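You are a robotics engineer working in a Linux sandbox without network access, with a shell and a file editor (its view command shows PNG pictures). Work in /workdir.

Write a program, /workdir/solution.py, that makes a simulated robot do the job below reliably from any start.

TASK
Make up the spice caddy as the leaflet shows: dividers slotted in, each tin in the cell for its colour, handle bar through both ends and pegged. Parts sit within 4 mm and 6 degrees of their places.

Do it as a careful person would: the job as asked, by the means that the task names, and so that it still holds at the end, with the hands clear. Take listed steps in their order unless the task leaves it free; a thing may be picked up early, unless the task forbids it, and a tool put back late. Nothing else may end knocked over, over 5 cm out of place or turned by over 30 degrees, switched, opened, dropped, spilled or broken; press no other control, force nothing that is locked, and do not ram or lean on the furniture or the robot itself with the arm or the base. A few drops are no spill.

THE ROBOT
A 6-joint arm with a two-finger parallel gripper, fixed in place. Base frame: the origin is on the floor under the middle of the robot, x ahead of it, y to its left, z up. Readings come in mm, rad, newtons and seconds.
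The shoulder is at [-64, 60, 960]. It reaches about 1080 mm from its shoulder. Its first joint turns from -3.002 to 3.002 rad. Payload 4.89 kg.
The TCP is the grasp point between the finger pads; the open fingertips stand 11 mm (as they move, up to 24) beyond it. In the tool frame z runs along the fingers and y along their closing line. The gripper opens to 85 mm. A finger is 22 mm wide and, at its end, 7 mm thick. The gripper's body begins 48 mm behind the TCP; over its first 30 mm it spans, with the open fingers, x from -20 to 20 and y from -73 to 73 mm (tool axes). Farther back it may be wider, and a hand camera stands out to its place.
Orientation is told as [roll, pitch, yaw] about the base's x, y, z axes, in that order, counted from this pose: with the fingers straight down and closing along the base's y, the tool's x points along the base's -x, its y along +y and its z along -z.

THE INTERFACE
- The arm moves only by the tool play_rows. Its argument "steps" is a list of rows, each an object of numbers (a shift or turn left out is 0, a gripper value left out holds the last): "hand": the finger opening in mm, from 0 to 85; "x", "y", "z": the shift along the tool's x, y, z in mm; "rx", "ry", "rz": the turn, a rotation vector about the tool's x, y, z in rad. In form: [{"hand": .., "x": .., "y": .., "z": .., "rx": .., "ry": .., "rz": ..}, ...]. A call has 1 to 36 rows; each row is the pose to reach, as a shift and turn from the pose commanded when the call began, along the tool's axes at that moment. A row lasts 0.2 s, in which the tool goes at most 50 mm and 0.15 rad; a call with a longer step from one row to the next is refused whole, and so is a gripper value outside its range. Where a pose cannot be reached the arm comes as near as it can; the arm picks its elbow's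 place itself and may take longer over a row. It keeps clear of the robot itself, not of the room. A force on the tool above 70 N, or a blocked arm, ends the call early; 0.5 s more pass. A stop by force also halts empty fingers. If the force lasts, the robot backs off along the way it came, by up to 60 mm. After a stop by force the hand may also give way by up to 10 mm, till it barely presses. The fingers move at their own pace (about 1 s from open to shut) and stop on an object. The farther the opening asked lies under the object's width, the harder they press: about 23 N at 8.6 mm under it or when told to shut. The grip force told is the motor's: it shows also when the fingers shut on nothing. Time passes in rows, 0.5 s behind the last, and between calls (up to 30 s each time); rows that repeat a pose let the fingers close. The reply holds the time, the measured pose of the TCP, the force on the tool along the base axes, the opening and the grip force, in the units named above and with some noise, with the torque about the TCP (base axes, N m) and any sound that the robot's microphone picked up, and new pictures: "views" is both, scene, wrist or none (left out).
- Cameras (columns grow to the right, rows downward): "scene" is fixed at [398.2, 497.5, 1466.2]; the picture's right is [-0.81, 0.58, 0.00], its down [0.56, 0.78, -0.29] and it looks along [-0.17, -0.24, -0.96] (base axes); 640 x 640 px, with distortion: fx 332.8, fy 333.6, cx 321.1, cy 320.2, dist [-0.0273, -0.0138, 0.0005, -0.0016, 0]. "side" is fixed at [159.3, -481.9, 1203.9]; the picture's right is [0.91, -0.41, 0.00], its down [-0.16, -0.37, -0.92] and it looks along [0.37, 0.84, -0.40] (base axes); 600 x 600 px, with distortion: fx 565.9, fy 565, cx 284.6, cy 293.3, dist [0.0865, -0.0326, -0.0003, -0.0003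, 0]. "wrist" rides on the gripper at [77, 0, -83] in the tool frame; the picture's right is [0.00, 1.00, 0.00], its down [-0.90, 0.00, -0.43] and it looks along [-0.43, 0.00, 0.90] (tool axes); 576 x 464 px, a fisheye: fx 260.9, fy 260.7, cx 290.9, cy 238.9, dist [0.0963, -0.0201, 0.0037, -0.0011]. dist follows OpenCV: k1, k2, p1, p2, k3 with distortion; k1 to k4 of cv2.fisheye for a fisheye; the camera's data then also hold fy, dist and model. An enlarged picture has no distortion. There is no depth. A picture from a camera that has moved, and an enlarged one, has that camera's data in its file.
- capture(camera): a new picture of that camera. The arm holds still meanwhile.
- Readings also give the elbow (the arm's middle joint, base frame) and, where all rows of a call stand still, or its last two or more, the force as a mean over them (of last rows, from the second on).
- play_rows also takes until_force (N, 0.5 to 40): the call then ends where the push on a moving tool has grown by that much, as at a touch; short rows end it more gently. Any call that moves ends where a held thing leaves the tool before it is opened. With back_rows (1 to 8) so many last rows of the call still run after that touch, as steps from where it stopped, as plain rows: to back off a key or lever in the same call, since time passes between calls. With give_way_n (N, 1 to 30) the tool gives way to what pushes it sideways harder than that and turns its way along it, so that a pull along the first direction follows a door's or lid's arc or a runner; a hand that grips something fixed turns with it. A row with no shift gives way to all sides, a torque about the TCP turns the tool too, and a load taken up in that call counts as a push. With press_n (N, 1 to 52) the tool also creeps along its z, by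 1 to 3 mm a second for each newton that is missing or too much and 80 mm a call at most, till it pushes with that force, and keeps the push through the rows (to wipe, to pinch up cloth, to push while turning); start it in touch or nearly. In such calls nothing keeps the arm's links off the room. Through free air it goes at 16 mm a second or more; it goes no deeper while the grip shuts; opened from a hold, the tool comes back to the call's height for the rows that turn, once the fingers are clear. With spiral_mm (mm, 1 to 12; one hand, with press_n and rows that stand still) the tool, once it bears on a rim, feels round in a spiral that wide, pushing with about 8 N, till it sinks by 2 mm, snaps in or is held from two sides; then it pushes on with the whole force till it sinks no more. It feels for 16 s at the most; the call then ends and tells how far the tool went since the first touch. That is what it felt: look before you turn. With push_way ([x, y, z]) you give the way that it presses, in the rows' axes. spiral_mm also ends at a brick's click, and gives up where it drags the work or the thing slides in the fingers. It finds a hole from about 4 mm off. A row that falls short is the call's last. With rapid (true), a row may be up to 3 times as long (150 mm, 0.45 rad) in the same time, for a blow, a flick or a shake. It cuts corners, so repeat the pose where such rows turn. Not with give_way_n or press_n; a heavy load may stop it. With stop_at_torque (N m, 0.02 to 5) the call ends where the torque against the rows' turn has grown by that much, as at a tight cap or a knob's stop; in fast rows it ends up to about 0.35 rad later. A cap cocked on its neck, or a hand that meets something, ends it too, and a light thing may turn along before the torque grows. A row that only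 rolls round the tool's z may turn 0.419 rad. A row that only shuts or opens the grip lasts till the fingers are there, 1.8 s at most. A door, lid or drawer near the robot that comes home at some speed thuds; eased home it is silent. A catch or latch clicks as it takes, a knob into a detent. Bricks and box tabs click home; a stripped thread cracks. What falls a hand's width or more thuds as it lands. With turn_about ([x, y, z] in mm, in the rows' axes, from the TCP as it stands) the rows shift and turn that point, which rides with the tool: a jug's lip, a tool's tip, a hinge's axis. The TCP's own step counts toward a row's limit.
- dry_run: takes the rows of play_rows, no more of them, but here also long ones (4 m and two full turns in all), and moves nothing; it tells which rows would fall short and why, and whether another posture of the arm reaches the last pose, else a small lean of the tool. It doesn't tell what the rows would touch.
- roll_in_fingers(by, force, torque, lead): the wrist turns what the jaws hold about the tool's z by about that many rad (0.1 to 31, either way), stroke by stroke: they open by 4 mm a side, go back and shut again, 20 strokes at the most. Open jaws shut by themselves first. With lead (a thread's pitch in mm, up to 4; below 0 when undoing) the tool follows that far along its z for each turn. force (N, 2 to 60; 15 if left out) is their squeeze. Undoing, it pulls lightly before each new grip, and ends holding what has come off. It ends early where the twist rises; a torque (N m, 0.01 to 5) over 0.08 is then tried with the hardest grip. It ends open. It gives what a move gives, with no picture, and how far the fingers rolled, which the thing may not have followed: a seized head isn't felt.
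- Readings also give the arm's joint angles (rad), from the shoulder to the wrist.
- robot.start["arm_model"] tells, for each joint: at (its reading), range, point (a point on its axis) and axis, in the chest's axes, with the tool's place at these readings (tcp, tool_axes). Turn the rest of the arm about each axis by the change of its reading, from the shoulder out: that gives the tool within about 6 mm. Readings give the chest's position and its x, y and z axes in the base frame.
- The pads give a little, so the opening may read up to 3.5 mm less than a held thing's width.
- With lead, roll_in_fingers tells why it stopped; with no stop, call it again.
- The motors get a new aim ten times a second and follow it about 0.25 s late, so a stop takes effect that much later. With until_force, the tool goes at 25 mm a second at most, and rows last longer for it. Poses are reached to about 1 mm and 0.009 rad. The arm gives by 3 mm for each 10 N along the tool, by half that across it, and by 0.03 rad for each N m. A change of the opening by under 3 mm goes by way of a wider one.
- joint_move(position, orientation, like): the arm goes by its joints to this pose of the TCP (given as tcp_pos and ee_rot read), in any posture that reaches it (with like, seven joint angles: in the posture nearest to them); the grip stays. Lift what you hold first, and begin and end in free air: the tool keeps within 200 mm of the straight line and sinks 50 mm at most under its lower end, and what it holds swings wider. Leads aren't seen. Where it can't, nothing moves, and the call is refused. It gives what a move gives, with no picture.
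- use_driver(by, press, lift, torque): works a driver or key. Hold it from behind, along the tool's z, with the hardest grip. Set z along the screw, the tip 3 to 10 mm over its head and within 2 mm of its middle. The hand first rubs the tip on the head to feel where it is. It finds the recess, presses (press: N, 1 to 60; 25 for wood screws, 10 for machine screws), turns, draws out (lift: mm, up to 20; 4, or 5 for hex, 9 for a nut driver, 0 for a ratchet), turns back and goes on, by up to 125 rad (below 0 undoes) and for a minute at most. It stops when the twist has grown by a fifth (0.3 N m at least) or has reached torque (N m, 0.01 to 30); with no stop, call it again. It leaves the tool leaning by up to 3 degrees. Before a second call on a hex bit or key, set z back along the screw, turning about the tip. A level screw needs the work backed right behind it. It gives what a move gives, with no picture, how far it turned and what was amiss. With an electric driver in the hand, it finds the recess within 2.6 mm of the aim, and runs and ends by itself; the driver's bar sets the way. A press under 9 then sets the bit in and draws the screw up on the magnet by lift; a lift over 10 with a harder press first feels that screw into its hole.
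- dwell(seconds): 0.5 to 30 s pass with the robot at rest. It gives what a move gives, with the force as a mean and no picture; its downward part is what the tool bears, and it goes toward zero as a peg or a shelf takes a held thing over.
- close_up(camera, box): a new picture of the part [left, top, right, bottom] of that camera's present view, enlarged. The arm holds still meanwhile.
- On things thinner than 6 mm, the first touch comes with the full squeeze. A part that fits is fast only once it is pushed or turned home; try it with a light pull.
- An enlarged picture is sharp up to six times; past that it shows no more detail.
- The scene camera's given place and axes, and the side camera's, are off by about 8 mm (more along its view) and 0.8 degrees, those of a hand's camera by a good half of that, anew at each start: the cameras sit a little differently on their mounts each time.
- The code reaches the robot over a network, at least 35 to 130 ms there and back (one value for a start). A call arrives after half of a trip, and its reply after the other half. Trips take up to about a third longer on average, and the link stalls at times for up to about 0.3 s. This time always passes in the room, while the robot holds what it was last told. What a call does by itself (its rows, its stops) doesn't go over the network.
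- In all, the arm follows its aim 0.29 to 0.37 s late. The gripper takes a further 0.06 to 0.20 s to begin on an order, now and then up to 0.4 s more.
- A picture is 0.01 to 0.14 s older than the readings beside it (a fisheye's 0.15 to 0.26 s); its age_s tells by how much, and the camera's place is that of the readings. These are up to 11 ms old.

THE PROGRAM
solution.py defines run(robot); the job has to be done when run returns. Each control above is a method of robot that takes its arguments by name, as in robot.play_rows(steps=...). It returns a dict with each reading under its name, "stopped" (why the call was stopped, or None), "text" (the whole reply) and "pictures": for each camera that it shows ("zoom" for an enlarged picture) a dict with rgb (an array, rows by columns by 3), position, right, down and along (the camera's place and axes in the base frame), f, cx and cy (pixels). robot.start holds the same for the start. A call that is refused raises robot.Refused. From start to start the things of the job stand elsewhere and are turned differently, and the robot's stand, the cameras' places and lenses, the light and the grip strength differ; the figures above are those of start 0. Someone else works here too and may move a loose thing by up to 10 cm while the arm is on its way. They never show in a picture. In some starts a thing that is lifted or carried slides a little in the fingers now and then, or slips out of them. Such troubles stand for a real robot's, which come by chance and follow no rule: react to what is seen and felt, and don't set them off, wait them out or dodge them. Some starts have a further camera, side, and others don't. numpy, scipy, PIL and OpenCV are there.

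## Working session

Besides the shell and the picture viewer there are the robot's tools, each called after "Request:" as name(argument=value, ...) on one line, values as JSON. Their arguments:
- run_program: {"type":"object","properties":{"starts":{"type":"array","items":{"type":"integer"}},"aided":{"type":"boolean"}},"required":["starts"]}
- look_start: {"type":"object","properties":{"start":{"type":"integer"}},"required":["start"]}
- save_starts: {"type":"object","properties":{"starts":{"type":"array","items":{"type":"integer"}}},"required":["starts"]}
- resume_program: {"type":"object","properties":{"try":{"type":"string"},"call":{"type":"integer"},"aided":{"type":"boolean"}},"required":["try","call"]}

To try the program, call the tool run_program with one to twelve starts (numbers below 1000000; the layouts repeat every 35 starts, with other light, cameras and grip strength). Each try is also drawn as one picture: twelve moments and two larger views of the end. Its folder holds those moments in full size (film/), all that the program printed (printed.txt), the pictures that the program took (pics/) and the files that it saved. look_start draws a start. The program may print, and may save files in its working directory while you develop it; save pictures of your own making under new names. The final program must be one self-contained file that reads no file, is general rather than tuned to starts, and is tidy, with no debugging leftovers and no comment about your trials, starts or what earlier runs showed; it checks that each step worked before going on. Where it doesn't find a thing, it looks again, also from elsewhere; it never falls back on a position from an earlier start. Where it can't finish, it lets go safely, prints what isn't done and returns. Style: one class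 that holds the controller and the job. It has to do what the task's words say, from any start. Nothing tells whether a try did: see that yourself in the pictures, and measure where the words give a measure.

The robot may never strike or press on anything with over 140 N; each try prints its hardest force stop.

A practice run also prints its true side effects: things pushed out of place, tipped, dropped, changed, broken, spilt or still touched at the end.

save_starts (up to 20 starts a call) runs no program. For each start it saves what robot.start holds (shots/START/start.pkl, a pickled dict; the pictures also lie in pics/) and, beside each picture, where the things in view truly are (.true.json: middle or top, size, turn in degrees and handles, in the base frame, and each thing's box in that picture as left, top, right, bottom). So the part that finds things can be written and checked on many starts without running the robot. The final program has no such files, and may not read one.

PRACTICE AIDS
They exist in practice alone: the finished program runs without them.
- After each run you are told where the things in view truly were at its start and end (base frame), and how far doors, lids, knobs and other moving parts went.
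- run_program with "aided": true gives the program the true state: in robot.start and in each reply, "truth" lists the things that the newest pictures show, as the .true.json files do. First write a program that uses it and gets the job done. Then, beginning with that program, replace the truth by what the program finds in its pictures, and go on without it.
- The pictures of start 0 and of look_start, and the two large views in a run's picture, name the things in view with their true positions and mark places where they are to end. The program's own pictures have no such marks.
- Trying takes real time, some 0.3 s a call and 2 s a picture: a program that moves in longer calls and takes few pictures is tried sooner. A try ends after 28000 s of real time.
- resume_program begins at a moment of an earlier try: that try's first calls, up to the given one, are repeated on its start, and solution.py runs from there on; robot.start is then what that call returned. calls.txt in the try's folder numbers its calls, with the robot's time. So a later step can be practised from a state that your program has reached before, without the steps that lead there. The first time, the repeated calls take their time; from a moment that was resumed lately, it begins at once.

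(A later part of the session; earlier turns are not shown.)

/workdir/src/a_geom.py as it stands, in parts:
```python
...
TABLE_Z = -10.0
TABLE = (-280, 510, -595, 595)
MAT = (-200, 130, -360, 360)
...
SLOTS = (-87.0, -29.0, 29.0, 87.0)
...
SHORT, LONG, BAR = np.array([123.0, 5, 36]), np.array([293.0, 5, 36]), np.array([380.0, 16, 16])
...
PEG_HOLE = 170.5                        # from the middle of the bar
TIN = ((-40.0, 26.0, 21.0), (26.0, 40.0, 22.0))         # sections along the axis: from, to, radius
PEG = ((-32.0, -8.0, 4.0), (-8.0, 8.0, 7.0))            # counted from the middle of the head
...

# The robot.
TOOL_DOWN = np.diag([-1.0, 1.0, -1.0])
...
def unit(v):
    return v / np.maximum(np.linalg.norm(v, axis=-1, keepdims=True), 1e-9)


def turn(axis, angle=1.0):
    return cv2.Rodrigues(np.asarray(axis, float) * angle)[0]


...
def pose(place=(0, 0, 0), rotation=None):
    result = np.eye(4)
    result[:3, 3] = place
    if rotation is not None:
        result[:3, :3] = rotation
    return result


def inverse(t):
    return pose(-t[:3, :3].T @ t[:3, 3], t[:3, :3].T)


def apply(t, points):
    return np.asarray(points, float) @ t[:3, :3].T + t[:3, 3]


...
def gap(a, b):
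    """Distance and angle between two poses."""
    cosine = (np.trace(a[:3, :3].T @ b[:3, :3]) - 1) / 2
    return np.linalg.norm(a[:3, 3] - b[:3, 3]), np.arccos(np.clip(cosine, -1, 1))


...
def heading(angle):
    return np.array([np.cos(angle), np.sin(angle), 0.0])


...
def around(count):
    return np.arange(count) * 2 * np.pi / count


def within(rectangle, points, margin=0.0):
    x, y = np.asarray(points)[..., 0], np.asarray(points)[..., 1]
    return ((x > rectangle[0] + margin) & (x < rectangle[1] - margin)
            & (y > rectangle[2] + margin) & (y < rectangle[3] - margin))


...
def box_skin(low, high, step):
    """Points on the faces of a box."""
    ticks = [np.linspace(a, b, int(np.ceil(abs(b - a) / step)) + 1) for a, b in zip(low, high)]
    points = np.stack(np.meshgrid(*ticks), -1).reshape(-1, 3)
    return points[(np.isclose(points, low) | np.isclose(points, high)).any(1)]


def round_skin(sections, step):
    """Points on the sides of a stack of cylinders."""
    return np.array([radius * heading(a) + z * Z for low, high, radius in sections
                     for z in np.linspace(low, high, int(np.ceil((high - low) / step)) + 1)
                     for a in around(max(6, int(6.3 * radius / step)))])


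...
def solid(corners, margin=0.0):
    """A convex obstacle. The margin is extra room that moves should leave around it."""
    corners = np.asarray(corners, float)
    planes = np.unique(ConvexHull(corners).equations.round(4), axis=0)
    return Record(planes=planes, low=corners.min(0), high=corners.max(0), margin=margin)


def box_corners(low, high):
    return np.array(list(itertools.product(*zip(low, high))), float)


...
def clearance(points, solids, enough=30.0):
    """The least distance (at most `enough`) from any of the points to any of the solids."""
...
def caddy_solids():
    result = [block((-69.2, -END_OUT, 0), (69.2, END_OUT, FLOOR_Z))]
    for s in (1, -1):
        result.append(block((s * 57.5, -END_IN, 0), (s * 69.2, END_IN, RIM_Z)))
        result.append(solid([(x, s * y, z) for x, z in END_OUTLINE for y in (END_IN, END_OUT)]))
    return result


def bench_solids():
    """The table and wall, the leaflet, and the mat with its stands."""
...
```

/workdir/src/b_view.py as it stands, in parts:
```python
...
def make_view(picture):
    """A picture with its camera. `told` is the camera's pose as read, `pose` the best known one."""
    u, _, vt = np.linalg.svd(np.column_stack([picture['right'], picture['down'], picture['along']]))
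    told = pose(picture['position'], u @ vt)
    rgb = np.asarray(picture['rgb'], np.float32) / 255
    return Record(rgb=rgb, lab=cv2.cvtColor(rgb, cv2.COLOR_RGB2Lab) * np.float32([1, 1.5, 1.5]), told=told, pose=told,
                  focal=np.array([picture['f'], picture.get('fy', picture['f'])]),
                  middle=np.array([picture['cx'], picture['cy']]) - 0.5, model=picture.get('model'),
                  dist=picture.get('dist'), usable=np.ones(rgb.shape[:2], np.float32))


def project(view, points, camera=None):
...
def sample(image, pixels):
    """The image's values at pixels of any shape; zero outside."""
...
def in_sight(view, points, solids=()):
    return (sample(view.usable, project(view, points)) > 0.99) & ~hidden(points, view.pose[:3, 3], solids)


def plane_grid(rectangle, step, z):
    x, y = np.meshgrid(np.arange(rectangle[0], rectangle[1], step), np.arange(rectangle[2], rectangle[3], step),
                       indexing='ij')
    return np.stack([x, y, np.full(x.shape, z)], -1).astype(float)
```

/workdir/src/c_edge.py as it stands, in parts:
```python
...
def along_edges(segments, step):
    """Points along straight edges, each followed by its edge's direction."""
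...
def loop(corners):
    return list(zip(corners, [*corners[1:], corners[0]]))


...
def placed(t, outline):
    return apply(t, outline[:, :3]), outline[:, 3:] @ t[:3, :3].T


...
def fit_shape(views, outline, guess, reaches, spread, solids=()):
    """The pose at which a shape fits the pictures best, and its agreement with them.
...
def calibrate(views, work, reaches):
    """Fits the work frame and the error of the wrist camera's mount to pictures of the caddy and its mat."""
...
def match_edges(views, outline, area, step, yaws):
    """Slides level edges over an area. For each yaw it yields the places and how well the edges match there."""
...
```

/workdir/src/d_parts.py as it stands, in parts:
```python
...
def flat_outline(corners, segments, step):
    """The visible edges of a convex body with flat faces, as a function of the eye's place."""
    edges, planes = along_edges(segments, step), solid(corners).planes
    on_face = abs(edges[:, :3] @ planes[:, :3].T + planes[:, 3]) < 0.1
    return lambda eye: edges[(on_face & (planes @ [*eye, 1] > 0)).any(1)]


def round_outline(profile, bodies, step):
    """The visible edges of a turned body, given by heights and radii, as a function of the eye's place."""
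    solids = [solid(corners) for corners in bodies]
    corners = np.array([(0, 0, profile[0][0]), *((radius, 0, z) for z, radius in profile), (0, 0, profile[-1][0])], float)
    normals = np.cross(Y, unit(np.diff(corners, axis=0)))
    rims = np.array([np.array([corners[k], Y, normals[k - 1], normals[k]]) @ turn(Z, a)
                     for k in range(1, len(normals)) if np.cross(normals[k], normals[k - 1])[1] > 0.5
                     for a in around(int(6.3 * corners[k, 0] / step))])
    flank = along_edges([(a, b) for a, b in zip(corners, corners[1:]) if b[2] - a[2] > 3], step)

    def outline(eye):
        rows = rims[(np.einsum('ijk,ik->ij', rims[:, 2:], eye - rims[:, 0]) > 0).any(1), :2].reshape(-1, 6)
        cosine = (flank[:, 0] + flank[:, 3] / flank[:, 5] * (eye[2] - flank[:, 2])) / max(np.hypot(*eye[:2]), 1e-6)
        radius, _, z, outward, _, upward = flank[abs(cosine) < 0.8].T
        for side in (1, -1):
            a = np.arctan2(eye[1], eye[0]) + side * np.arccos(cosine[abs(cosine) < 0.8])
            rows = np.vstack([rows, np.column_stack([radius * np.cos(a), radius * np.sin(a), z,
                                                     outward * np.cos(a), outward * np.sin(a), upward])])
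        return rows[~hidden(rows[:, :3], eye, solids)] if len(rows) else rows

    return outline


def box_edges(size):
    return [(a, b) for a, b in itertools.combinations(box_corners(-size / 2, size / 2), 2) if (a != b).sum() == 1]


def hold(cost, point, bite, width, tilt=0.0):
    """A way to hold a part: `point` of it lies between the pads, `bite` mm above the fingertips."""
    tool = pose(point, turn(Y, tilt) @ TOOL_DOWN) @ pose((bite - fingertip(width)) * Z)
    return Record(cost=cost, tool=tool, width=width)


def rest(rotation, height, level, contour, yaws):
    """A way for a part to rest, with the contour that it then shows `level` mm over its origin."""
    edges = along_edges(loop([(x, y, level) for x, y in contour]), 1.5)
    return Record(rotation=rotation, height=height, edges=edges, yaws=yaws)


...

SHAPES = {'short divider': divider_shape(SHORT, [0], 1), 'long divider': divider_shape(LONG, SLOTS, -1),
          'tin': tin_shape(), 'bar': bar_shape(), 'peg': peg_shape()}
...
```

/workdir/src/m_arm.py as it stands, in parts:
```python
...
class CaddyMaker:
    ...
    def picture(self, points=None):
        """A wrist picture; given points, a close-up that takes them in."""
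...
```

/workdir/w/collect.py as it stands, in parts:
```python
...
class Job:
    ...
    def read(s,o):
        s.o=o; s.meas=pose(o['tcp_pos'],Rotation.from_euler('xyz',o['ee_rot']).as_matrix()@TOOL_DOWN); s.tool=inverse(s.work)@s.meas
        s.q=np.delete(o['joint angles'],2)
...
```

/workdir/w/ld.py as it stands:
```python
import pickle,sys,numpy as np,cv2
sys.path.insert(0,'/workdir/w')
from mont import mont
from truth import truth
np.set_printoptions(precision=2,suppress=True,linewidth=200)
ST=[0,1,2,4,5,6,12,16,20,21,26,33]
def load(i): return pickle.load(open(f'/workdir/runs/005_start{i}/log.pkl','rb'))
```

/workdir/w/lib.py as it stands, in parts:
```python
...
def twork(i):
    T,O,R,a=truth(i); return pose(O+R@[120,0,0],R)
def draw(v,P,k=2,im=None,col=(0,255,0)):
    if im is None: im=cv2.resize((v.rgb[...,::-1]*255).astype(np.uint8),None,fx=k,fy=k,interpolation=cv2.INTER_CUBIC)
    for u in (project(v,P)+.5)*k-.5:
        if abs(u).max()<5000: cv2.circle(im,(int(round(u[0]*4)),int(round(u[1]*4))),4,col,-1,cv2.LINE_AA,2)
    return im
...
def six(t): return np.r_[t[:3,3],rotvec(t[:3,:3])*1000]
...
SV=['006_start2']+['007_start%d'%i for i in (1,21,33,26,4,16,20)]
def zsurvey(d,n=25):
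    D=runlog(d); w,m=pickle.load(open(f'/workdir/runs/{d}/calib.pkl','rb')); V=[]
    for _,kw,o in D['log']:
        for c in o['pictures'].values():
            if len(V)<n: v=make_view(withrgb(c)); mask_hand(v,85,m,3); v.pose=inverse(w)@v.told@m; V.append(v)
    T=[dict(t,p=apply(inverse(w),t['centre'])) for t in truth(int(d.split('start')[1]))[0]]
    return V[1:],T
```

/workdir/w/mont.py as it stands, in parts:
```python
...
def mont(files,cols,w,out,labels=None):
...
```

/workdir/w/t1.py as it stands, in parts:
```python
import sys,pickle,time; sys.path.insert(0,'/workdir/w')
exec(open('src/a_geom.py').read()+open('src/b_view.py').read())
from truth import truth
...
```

View /workdir/w/m1.jpg

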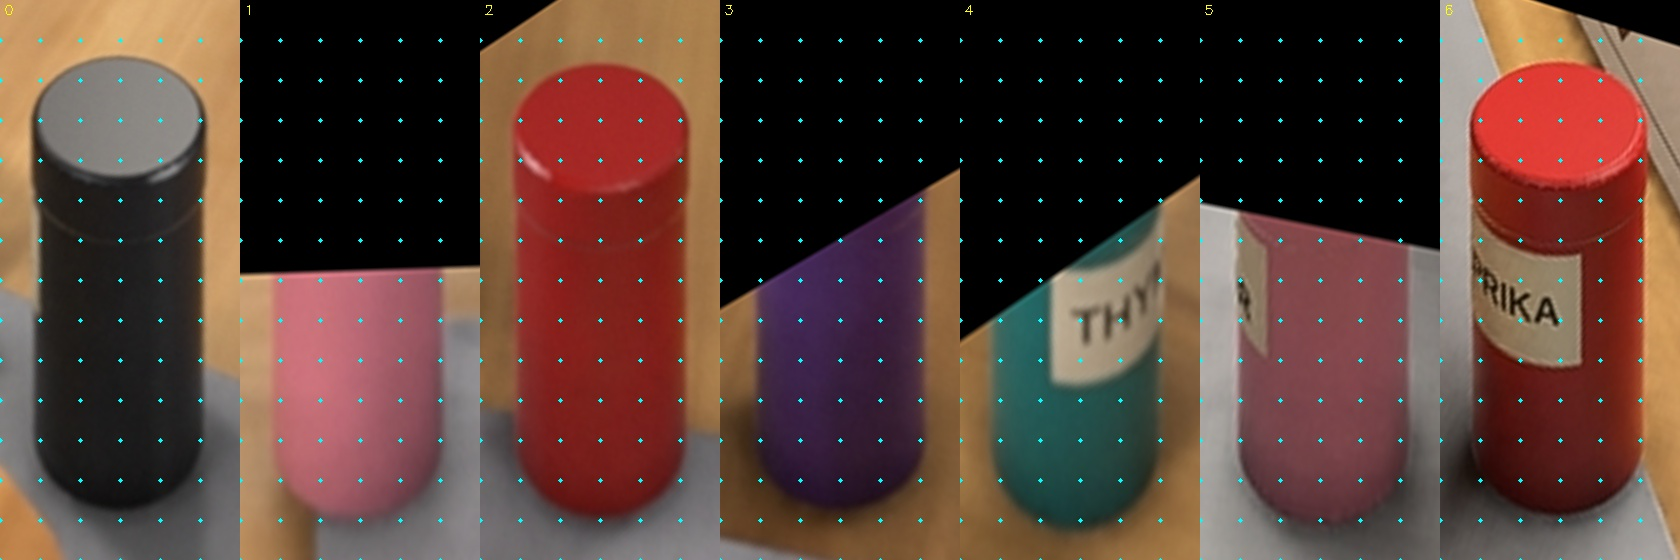

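```bash
cd /workdir && python3 - <<'E'
s=open('src/a_geom.py').read()
a=s.index('TIN = (('); b=s.index('# The robot.')
s=s[:a]+'''TIN = ((-40.0, 40.0, 22.0),)                            # cylinders round the axis: from, to, radius
PEG = ((-32.0, -8.0, 4.0), (-8.0, 8.0, 7.0))            # counted from the middle of the head
TIN_PROFILE = ((-40, 19), (-38, 21.4), (25, 21.4), (25, 21.9), (39.5, 22))      # heights and radii
PEG_PROFILE = ((-31.7, 2.3), (-25, 3.9), (-7.6, 3.9), (-7.6, 6.8), (6.6, 6.8), (7.8, 5.7))

# The leaflet's plan, back row first and each row from the left, with each colour's hue, saturation and lightness.
ROWS = (('black', 'green', 'pink', 'white', 'blue'), ('red', 'yellow', 'purple', 'orange', 'teal'))
COLOURS = {'black': (0, 0.05, 0.2), 'green': (122, 0.58, 0.5), 'pink': (345, 0.38, 0.85), 'white': (35, 0.1, 0.9),
           'blue': (218, 0.7, 0.65), 'red': (2, 0.8, 0.75), 'yellow': (47, 0.85, 0.85), 'purple': (272, 0.55, 0.6),
           'orange': (24, 0.85, 0.85), 'teal': (178, 0.7, 0.55),
           'brass': (41, 0.8, 0.6), 'walnut': (21, 0.5, 0.65), 'birch': (40, 0.3, 0.9)}

'''+s[b:]
open('src/a_geom.py','w').write(s)

s=open('src/d_parts.py').read()
s=s.replace('''    flank = along_edges''','''    sharp = np.einsum('ij,ij->i', rims[:, 2], rims[:, 3]) < 0.5
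    flank = along_edges''')
s=s.replace('''        rows = rims[(np.einsum('ijk,ik->ij', rims[:, 2:], eye - rims[:, 0]) > 0).any(1), :2].reshape(-1, 6)
''','''        faces_seen = (np.einsum('ijk,ik->ij', rims[:, 2:], eye - rims[:, 0]) > 0).sum(1)
        rows = rims[(faces_seen == 1) | (sharp & (faces_seen == 2)), :2].reshape(-1, 6)
''')
a=s.index('def rest(')
s=s[:a]+'''def rest(rotation, height, level, contour, yaws, beyond=0.0):
    """A way for a part to rest, with the contour that it then shows `level` mm over its origin.

    Crosswise marks `beyond` its ends count against edges that run on farther than the part's own would.
    """
    edges = along_edges(loop([(x, y, level) for x, y in contour]), 1.5)
    marks = [(x + np.sign(x) * (6 + d), y, level, *Y) for x, y in contour for d in np.arange(beyond)]
    return Record(rotation=rotation, height=height, edges=np.vstack([edges, *marks]), yaws=yaws)


def oblong(length, width):
    return np.array([(-1, -1), (1, -1), (1, 1), (-1, 1)]) * [length / 2, width / 2]


def ring(radius):
    return [radius * heading(a)[:2] for a in around(28)]


def box_paint(size):
    return np.array([np.r_[x * size[0] * X + normal * size / 2, normal]
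                     for x in np.linspace(-0.42, 0.42, 24) for normal in (Y, -Y, Z, -Z)])


def round_paint(radius, heights, top):
    return np.array([np.r_[radius * heading(a) + z * Z, heading(a)] for z in heights for a in around(24)]
                    + [np.r_[radius / 2 * heading(a) + top * Z, Z] for a in around(6)])


def divider_shape(size, notches, side):
    corners, yaws = box_corners(-size / 2, size / 2), around(int(size[0] / 2)) / 2
    segments = box_edges(size) + [((x + dx, y, 0), (x + dx, y, side * 18))
                                  for x in notches for dx in (-3, 3) for y in (-2.5, 2.5)]
    return Record(
        bodies=[corners], skin=box_skin(-size / 2, size / 2, 12), outline=flat_outline(corners, segments, 3),
        paint=box_paint(size), detail=2.5, turns=around(2),
        rests=[rest(np.eye(3), 18, 18, oblong(size[0], 5), yaws, 25)],
        holds=[hold(abs(x) / 15 + 4 * abs(tilt), (x, 0, 9), 10, 5, tilt)
               for x in (0, -18, 18, -34, 34) for tilt in (0, -0.3, 0.3, -0.55, 0.55) if x * tilt >= 0])


def bar_shape():
    main = BAR - [10, 0, 0]
    corners = np.vstack([box_corners(-main / 2, main / 2), box_corners((-190, -5, -5), (190, 5, 5))])
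    segments = [(a, b) for a, b in box_edges(main) if a[0] != b[0]]
    for s in (1, -1):
        segments += loop([(s * 190, y, z) for y, z in oblong(10, 10)])
        for z in (-8, 8):
            segments += loop([4.5 * heading(a) + [s * PEG_HOLE, 0, z] for a in around(16)])
    return Record(
        bodies=[corners], skin=box_skin(-BAR / 2, BAR / 2, 10), outline=flat_outline(corners, segments, 4),
        paint=box_paint(BAR), detail=4.0, turns=around(2),
        rests=[rest(np.eye(3), height, 8, oblong(376, 16), around(200) / 2, 70) for height in (8, 18)],
        holds=[hold(abs(x - 24) / 10 + 5 * abs(tilt), (s * x, 0, 0), 5.5, 16, tilt)
               for x in (24, 45, 70) for s in (1, -1) for tilt in (0, -0.3, 0.3)])


def tin_shape():
    bodies = [round_skin(TIN, 7)]
    return Record(
        bodies=bodies, skin=round_skin(TIN, 12), outline=round_outline(TIN_PROFILE, bodies, 3),
        paint=round_paint(21.5, (-28, -20, -12, 32), 40), detail=3.0, turns=around(36),
        rests=[rest(np.eye(3), 40, 39.5, ring(22), [0.0]),
               rest(turn(Y, np.pi / 2), 21.7, 3, oblong(81, 44), around(24) / 2)],
        holds=[hold(4 * abs(tilt), (0, 0, 28), 12, 44, tilt) for tilt in np.arange(-7, 8) * 0.15])


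def peg_shape():
    bodies, side = [round_skin([section], 4) for section in PEG], [(-32, 3), (-8, 4), (-8, 7), (8, 7)]
    return Record(
        bodies=bodies, skin=round_skin(PEG, 6), outline=round_outline(PEG_PROFILE, bodies, 1.5),
        paint=round_paint(6.8, (-4, 2), 8), detail=2.0, turns=around(36),
        rests=[rest(np.eye(3), 32, 7, ring(6.6), [0.0]),
               rest(turn(Y, np.pi / 2), 7, 0, side + [(x, -y) for x, y in side[::-1]], around(32))],
        holds=[hold(abs(x) / 4 + 5 * abs(tilt), (x, 0, 2), 7, 14, tilt)
               for x in (0, -4, 4) for tilt in np.arange(-4, 5) * 0.22])


SHAPES = {'short divider': divider_shape(SHORT, [0], 1), 'long divider': divider_shape(LONG, SLOTS, -1),
          'tin': tin_shape(), 'bar': bar_shape(), 'peg': peg_shape()}
END_FOR_END = pose(rotation=turn(X, np.pi))


def part_solids(part, margin=0.0):
    return [solid(apply(part.pose, corners), margin) for corners in part.shape.bodies]


# ---------------------------------------------------------------- finding the parts

def guesses(views, shape, resting, area, count):
    """The poses in an area at which the pictures most look like a part that rests in the given way."""
    result, rim = [], abs(resting.edges[:, :2]).max() * np.array([-1, 1, -1, 1])
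    for z in (0.0, TABLE_Z):
        best, yaws = -1.0, 0.0
        outline = resting.edges + [0, 0, z + resting.height, 0, 0, 0]
        for yaw, grid, score in match_edges(views, outline, area + rim, shape.detail, resting.yaws):
            best, yaws = np.maximum(score, best), np.where(score > best, yaw, yaws)
        borne = within(MAT, grid, -8) if z == 0 else within(TABLE, grid) & ~within(MAT, grid, 20)
        peaks = borne & within(area, grid) & (best == ndimage.maximum_filter(best, 9)) & (best > 0.06)
        result += zip(best[peaks], grid[peaks] + (z + resting.height) * Z, yaws[peaks])
    result.sort(key=lambda guess: -guess[0])
    return [pose(place, turn(Z, yaw) @ resting.rotation) for _, place, yaw in result[:count]]


def colour_seen(views, paint, place, solids):
    """The usual colour of points on a surface, each given with its normal, against the pictures' brightness."""
    samples = [np.ones((1, 3))]
    for view in views:
        points, normals = placed(place, paint)
        facing = np.einsum('ij,ij->i', normals, unit(view.pose[:3, 3] - points)) > 0.22
        rgb = sample(view.rgb, project(view, points[facing & in_sight(view, points, solids)]))
        samples.append(rgb[np.median(rgb, 1) < 0.85] / view.brightness)
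    return np.median(np.vstack(samples), 0)


def colour_error(rgb, name):
    def spot(hue, saturation, lightness):
        return saturation * min(1, lightness / 0.35) * heading(np.radians(hue)) + 0.3 * np.log(lightness + 0.05) * Z

    return np.linalg.norm(spot(*cv2.cvtColor(np.float32([[rgb]]), cv2.COLOR_RGB2HSV)[0, 0]) - spot(*COLOURS[name]))


def showing(views, shape, place):
    return [view for view in views if in_sight(view, apply(place, shape.skin[::5])).any()]


def sightings(views, shape, area, solids, count):
    """Where the pictures show parts of a shape: pose, agreement and colour of each, the surest first."""
    found = []
    for resting in shape.rests:
        for guess in guesses(views, shape, resting, area, count):
            seen = showing(views, shape, guess)
            tilt = 0.08 if shape is SHAPES['bar'] else 0.02
            place, fit = max((fit_shape(seen, shape.outline, start, shape.detail * np.array([3, 2, 1.4, 1, 0.6, 0.4]),
                                        [5, 5, 5, tilt, tilt, tilt], solids) for start in (guess, guess @ END_FOR_END)),
                             key=lambda result: result[1])
            if fit > 0.45 and clearance(apply(place, shape.skin), solids) > -5:
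                found.append(Record(pose=place, fit=fit, rgb=colour_seen(seen, shape.paint, place, solids), shape=shape))
    distinct = []
    for sighting in sorted(found, key=lambda sighting: -sighting.fit):
        if all(clearance(apply(sighting.pose, shape.skin * 0.7), part_solids(other)) > 0 for other in distinct):
            distinct.append(sighting)
    return distinct


'''
open('src/d_parts.py','w').write(s)
s=open('src/b_view.py').read().replace("dist=picture.get('dist'), usable=np.ones(rgb.shape[:2], np.float32))","dist=picture.get('dist'), usable=np.ones(rgb.shape[:2], np.float32),\n                  brightness=max(np.percentile(rgb[::8, ::8].max(-1), 75), 0.05))"); open('src/b_view.py','w').write(s)
E
cat > w/t7.py <<'E'
from lib import *
A=(-300,300,-540,540); fixed=bench_solids()+caddy_solids(); R={}
def hsv(c):
    h,s,v=cv2.cvtColor(np.float32([[c]]),cv2.COLOR_RGB2HSV)[0,0]; return f'{h:3.0f},{s*100:2.0f},{v*100:3.0f}'
for d in SV:
    V,T=zsurvey(d); g=plane_grid(MAT,25,0).reshape(-1,3); g=g[within(MAT,g,10)]; t=time.time()
    wb=colour_seen(V,np.c_[g,np.tile(Z,(len(g),1))],pose(),fixed); R.setdefault('mat',[]).append(hsv(wb)); wb/=wb.mean(); out=[]
    for kind,cnt in (('tin',20),('bar',8),('peg',12),('long divider',4),('short divider',8)):
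        for s in sightings(V,SHAPES[kind],A,fixed,cnt):
            p=s.pose; e,n,x=min([(np.linalg.norm(p[:3,3]-x['p']),x['name'],x) for x in T if kind in x['name']]+[(99,'',0)],key=lambda x:x[0]); c=hsv(s.rgb/wb)
            if e<4:
                R.setdefault(n,[]).append(c+f'/{s.fit*100:.0f}')
                if kind=='tin' and x['tilt']>0:
                    a2=fit_shape(showing(V,s.shape,p),s.shape.outline,p@END_FOR_END,(3,2,1.2),[5,5,5,.02,.02,.02],fixed)[1]
                    out.append(f'LY {s.fit:.2f}/{a2:.2f} {np.degrees(np.arctan2(p[1,2],p[0,2]))-x["yaw"]:.0f};')
                elif p[2,2]<.9 and kind!='bar': out.append(f'FLIP {n}')
            else: out.append(f'{kind} {s.fit:.2f} {p[:3,3].round()} {c};'.replace('  ',' '))
    print(d[4:],round(time.time()-t),*out)
for n in R: print(n[:6].ljust(6),len(R[n]),'|'.join(R[n][::len(R[n])//7]))
E
cd w && time python3 t7.py
```

```text
start2 26 LY 0.76/0.54 -89; peg 0.87 [-118. 348.  33.] 35,76, 58; peg 0.80 [  7. -272.  32.] 42,68, 53; peg 0.47 [-112. -87.  5.] 27, 9, 33; long divider 0.85 [67. -2. 35.] 204, 8,104; long divider 0.59 [-69.  2. 21.] 27,35, 76; long divider 0.47 [-184. -42.  8.]  3, 5, 71; short divider 0.79 [-120.  85.  18.] 44,25,125; short divider 0.77 [-120. -85.  18.] 44,22,129;
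start1 24 bar 0.52 [-255. 291.  11.] 35,53, 86; peg 0.93 [-150.  79.  32.] 38,78, 49; peg 0.91 [-176. -80.  32.] 40,78, 59; peg 0.48 [-192. -215.  -6.] 41, 5, 60; long divider 0.88 [68. -1. 35.] 45,33, 99; long divider 0.66 [-67.  0. 22.] 28,68, 33; short divider 0.78 [-120.  85.  18.] 34,42, 52; short divider 0.76 [-120. -85.  18.] 36,34, 51;
start21 25 LY 0.83/0.66 -87; peg 0.87 [ 87. 247. 32.] 44,72, 61; peg 0.81 [ 172. -292.  22.] 36,84, 61; long divider 0.65 [-69. -3. 21.] 28,61, 46; long divider 0.61 [-57. -4. 21.] 38,45, 88; long divider 0.55 [-185. -43.  8.] 28,19, 33; short divider 0.75 [-120. -85.  19.] 38,36, 47; short divider 0.71 [-120.  85.  19.] 38,38, 49; short divider 0.45 [-183. -131.  8.] 36,15, 33;
start33 27 LY 0.85/0.66 88; peg 0.90 [-111. 174.  32.] 42,67, 52; peg 0.88 [-232. -270.  22.] 39,80, 77; peg 0.48 [-193. -179.  -2.] 28,15, 59; long divider 0.53 [-185. -42.  8.] 39,34, 47; short divider 0.50 [-185. -127.  8.] 31,24, 50; short divider 0.48 [-184. 121.  8.] 38,31, 45;
start26 25 LY 0.90/0.64 90; LY 0.79/0.63 91; peg 0.90 [-103. 332.  32.] 40,74, 54; peg 0.90 [-248. -130.  22.] 35,87, 70; peg 0.60 [-192. 262.  -5.] 179, 1, 59; peg 0.50 [-192. -229.  -5.] 84, 4, 55; long divider 0.87 [67. 8. 21.] 32,42, 98; long divider 0.66 [-69. -1. 20.] 30,52, 62; short divider 0.79 [-120.  85.  18.] 40,28, 81; short divider 0.79 [-120. -85.  18.] 39,27, 91;
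start4 24 LY 0.88/0.63 89; LY 0.84/0.66 -90; LY 0.78/0.70 90; LY 0.75/0.59 90; peg 0.91 [-144. -359.  32.] 36,79, 64; peg 0.88 [-213.  56.  22.] 35,79, 73; peg 0.49 [168. 28. -3.] 28,22, 74; peg 0.48 [-192. -228.  -5.] 43, 8, 64; long divider 0.85 [67. -1. 35.] 222, 7,105; long divider 0.72 [-67. -5. 22.] 26,67, 49; long divider 0.65 [-199. -209.  18.] 30,49, 59; short divider 0.80 [-120. -85.  18.] 36,29, 97; short divider 0.78 [-120.  85.  18.] 36,32, 91;
start16 24 LY 0.88/0.68 -91; LY 0.85/0.64 91; LY 0.74/0.52 -91; peg 0.92 [-180. -340.  32.] 38,79, 64; peg 0.90 [ 90. 313. 33.] 40,73, 57; peg 0.51 [-192. 261.  -4.] 29, 5, 59; long divider 0.77 [67. -4. 35.] 216, 8,105; long divider 0.70 [-67. -0. 22.] 30,68, 46; short divider 0.81 [-120.  85.  18.] 39,30, 91; short divider 0.78 [-120. -85.  18.] 43,24, 94;
start20 25 LY 0.75/0.65 136; bar 0.67 [142. 29. -2.] 33,50, 97; peg 0.85 [-109. -170.  32.] 40,72, 58; peg 0.80 [127. 245. 32.] 40,75, 60; peg 0.56 [158. -48. -3.] 38,18,100; peg 0.52 [ 158. -105.  -3.] 37,16, 96; peg 0.50 [158. 86. -3.] 35,20, 75; peg 0.49 [173. 67. 30.] 125,16, 51; peg 0.48 [179. 85. 23.] 29,34, 67; long divider 0.60 [-69.  1. 21.] 25,40, 72; short divider 0.84 [-120. -85.  18.] 36,29, 91; short divider 0.83 [-120.  85.  19.] 42,27,123;
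mat    8  23, 8, 67| 30,13, 77| 28,22, 76|283, 5, 66| 25,12, 70| 41, 7, 76| 35, 8, 69| 77, 1, 75
red sp 8   3,72, 71/92|  7,83, 83/87| 11,76, 47/81|  5,69, 99/85| 11,78, 59/86|  3,69, 52/83|  7,82, 90/88|  8,80, 69/84
teal s 8 176,52, 45/88|176,35, 42/86|175,57, 71/88|182,43, 36/81|177,44, 41/87|182,58, 61/88|179,54, 52/74|166,37, 46/84
purple 8 306,40, 41/87|282,40, 56/90|277,31, 37/81|310,27, 44/87|273,51, 75/79|270,52, 74/84|272,33, 46/86|270,43, 47/85
yellow 8  47,85, 96/86| 40,79, 63/83| 44,78, 81/78| 46,75, 94/73| 43,69, 56/83| 42,81, 65/82| 45,85, 72/85| 44,81, 86/85
pink s 8 350,40, 84/85|  0,41, 62/86|  9,55, 69/76|353,33, 50/78|345,38, 73/87|349,38, 59/82|351,38, 92/81|349,38, 78/78
white  8  27, 9, 79/83| 31,41, 68/76| 41,24, 60/74| 41,29, 78/73| 45, 7, 78/90| 25,24, 70/84| 33,13, 83/83| 15, 7, 76/83
black  8  66, 1, 24/83| 31,36, 39/83| 33,38, 31/81| 44,26, 24/87| 28,23, 23/86| 27,20, 28/75| 17, 9, 25/84| 21,22, 22/83
green  7 110,47, 46/83|104,52, 49/87|119,51, 57/83|114,47, 85/83|117,46, 53/90|118,30, 39/84|102,52, 53/88
orange 8  25,84, 83/82| 27,70, 93/84| 21,64, 59/82| 25,71, 88/73| 27,84, 94/87| 26,85, 98/84| 30,70,101/88| 27,79,107/75
blue s 8 218,66, 78/76|229,35, 36/84|232,33, 35/81|216,41, 53/81|221,45, 47/86|220,66, 89/78|238,25, 42/86|228,39, 53/75
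handle 7  21,49, 60/95| 25,57, 62/89| 25,49, 71/87| 22,49, 56/91| 21,49, 61/97| 22,52, 56/96| 20,47, 64/94
long d 7  44,24,128/88| 35,35, 52/86| 37,37, 48/83| 40,28, 85/91| 37,31, 92/89| 41,27, 92/89| 35,29, 92/94
short  32  32,19, 77/90| 37,35, 69/91| 40,33, 59/88| 48,22, 68/85| 39,32, 68/92| 34,33, 59/92| 38,33, 67/91| 41,27, 87/91
real	3m25.586s
user	3m28.322s
sys	0m1.882s
```

```bash
cd /workdir && python3 - <<'E'
s=open('src/a_geom.py').read()
a=s.index('COLOURS = '); b=s.index('# The robot.')
s=s[:a]+'''COLOURS = {'black': (30, 0.2, 0.26), 'green': (112, 0.48, 0.52), 'pink': (352, 0.4, 0.72), 'white': (33, 0.18, 0.75),
           'blue': (224, 0.47, 0.53), 'red': (6, 0.77, 0.7), 'yellow': (45, 0.8, 0.77), 'purple': (280, 0.41, 0.52),
           'orange': (26, 0.77, 0.9), 'teal': (177, 0.48, 0.5),
           'brass': (39, 0.77, 0.6), 'walnut': (22, 0.5, 0.6), 'birch': (38, 0.32, 0.75)}

'''+s[b:]
open('src/a_geom.py','w').write(s)
E
cat > w/t10.py <<'E'
from lib import *
A=(-300,300,-540,540); fixed=bench_solids()+caddy_solids()
V,T=zsurvey('007_start1'); sh=SHAPES['bar']; t=[t for t in T if 'bar' in t['name']][0]; p=pose(t['p'],turn(Z,np.pi/2)); W=showing(V,sh,p)
print(t['p'],[six(g)[[0,1,2,5]].round() for g in guesses(V,sh,sh.rests[0],A,8)]); q,a=fit_shape(W,sh.outline,p,(4,2,1),[5,5,5,.05,.05,.05],fixed); print(six(q),a)
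ims=[draw(v,apply(q,sh.outline(apply(inverse(q),v.pose[:3,3]))[::3,:3]),1) for v in W[-4:]]
for d in ('007_start20','006_start2','007_start33'):
  V,T=zsurvey(d); sh=SHAPES['tin']; t=[t for t in T if 'green' in t['name']][0]; p=pose(t['p']); W=showing(V,sh,p)
  print(t['p'],[(six(s.pose).round(),s.fit) for s in sightings(V,sh,A,fixed,20) if gap(s.pose,p)[0]<30]);q,a=fit_shape(W,sh.outline,p,(4,2,1),[5,5,5,.05,.05,.05],fixed); print(six(q),a,clearance(apply(q,sh.skin),fixed))
mont(ims,4,450,'m1.jpg')
E
cd w; python3 t10.py
```

```text
[-240.73  303.38    0.41] [array([-131.,    1.,    8., 1571.]), array([-107.,    1.,    8., 1571.]), array([-259.,  297.,   -2., 1539.]), array([ -63.,  -27.,    8., 1477.]), array([  53.,   45.,    8., 1555.]), array([  53.,  -51.,    8., 1602.]), array([  33.,   45.,    8., 1571.]), array([-203., -103.,   -2., 1477.])]
[-239.39  303.98   -1.21   -1.36   -4.42 1572.9 ] 0.8968209704406024
[ 183.37 -255.83   31.73] []
[ 182.17 -254.95   29.51    1.05   -2.21   -2.82] 0.7953020134228188 -16.558969444424605
[ 164.42 -322.11   31.31] [(array([ 164., -321.,   29.,   -0.,   -2.,    0.]), np.float64(0.8272727272727273))]
[ 163.83 -321.06   29.3    -0.16   -1.58    0.33] 0.8257575757575758 -0.7347807639414867
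[-243.72 -213.56   31.99] [(array([-243., -214.,   30.,   -0.,    7.,    0.]), np.float64(0.828693790149893))]
[-243.34 -214.18   30.16   -0.02    7.34    2.26] 0.828693790149893 0.0007346291518999237
```

View /workdir/w/m1.jpg

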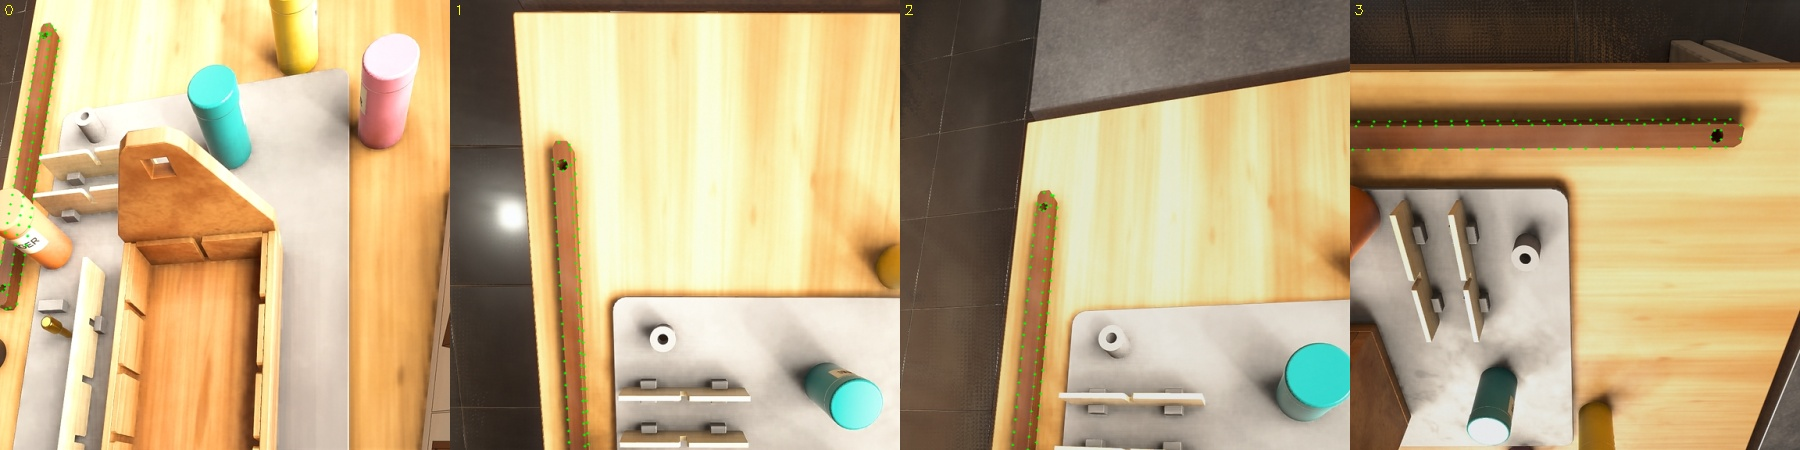

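```bash
cd /workdir && cat > w/t11.py <<'E'
from lib import *
ims=[];L=[3,5,7,8,9,10,11,13,15,17,19,20,23,25,28,30,35,36,38,39]
for i in L:
    st=pickle.load(open(f'/workdir/shots/{i}/start.pkl','rb')); v=make_view(st['pictures']['scene']); w,m,a=calibrate([v],twork(i),(20,14,10,7,5,3))
    g=plane_grid((-330,560,-700,700),3.7,-8.); im=(sample(v.rgb,project(v,g))[...,::-1]*255).astype(np.uint8).copy()
    for x,y in ((176,-256),(176,164),(-280,-595),(-280,595),(510,-595),(510,595)): cv2.circle(im,(int((y+700)/3.7),int((x+330)/3.7)),3,(0,255,0),-1)
    ims.append(im[::-1,::-1].copy())
mont(ims,5,380,'m1.jpg',L)
E
cd w; python3 t11.py
```

```text
(no output)
```

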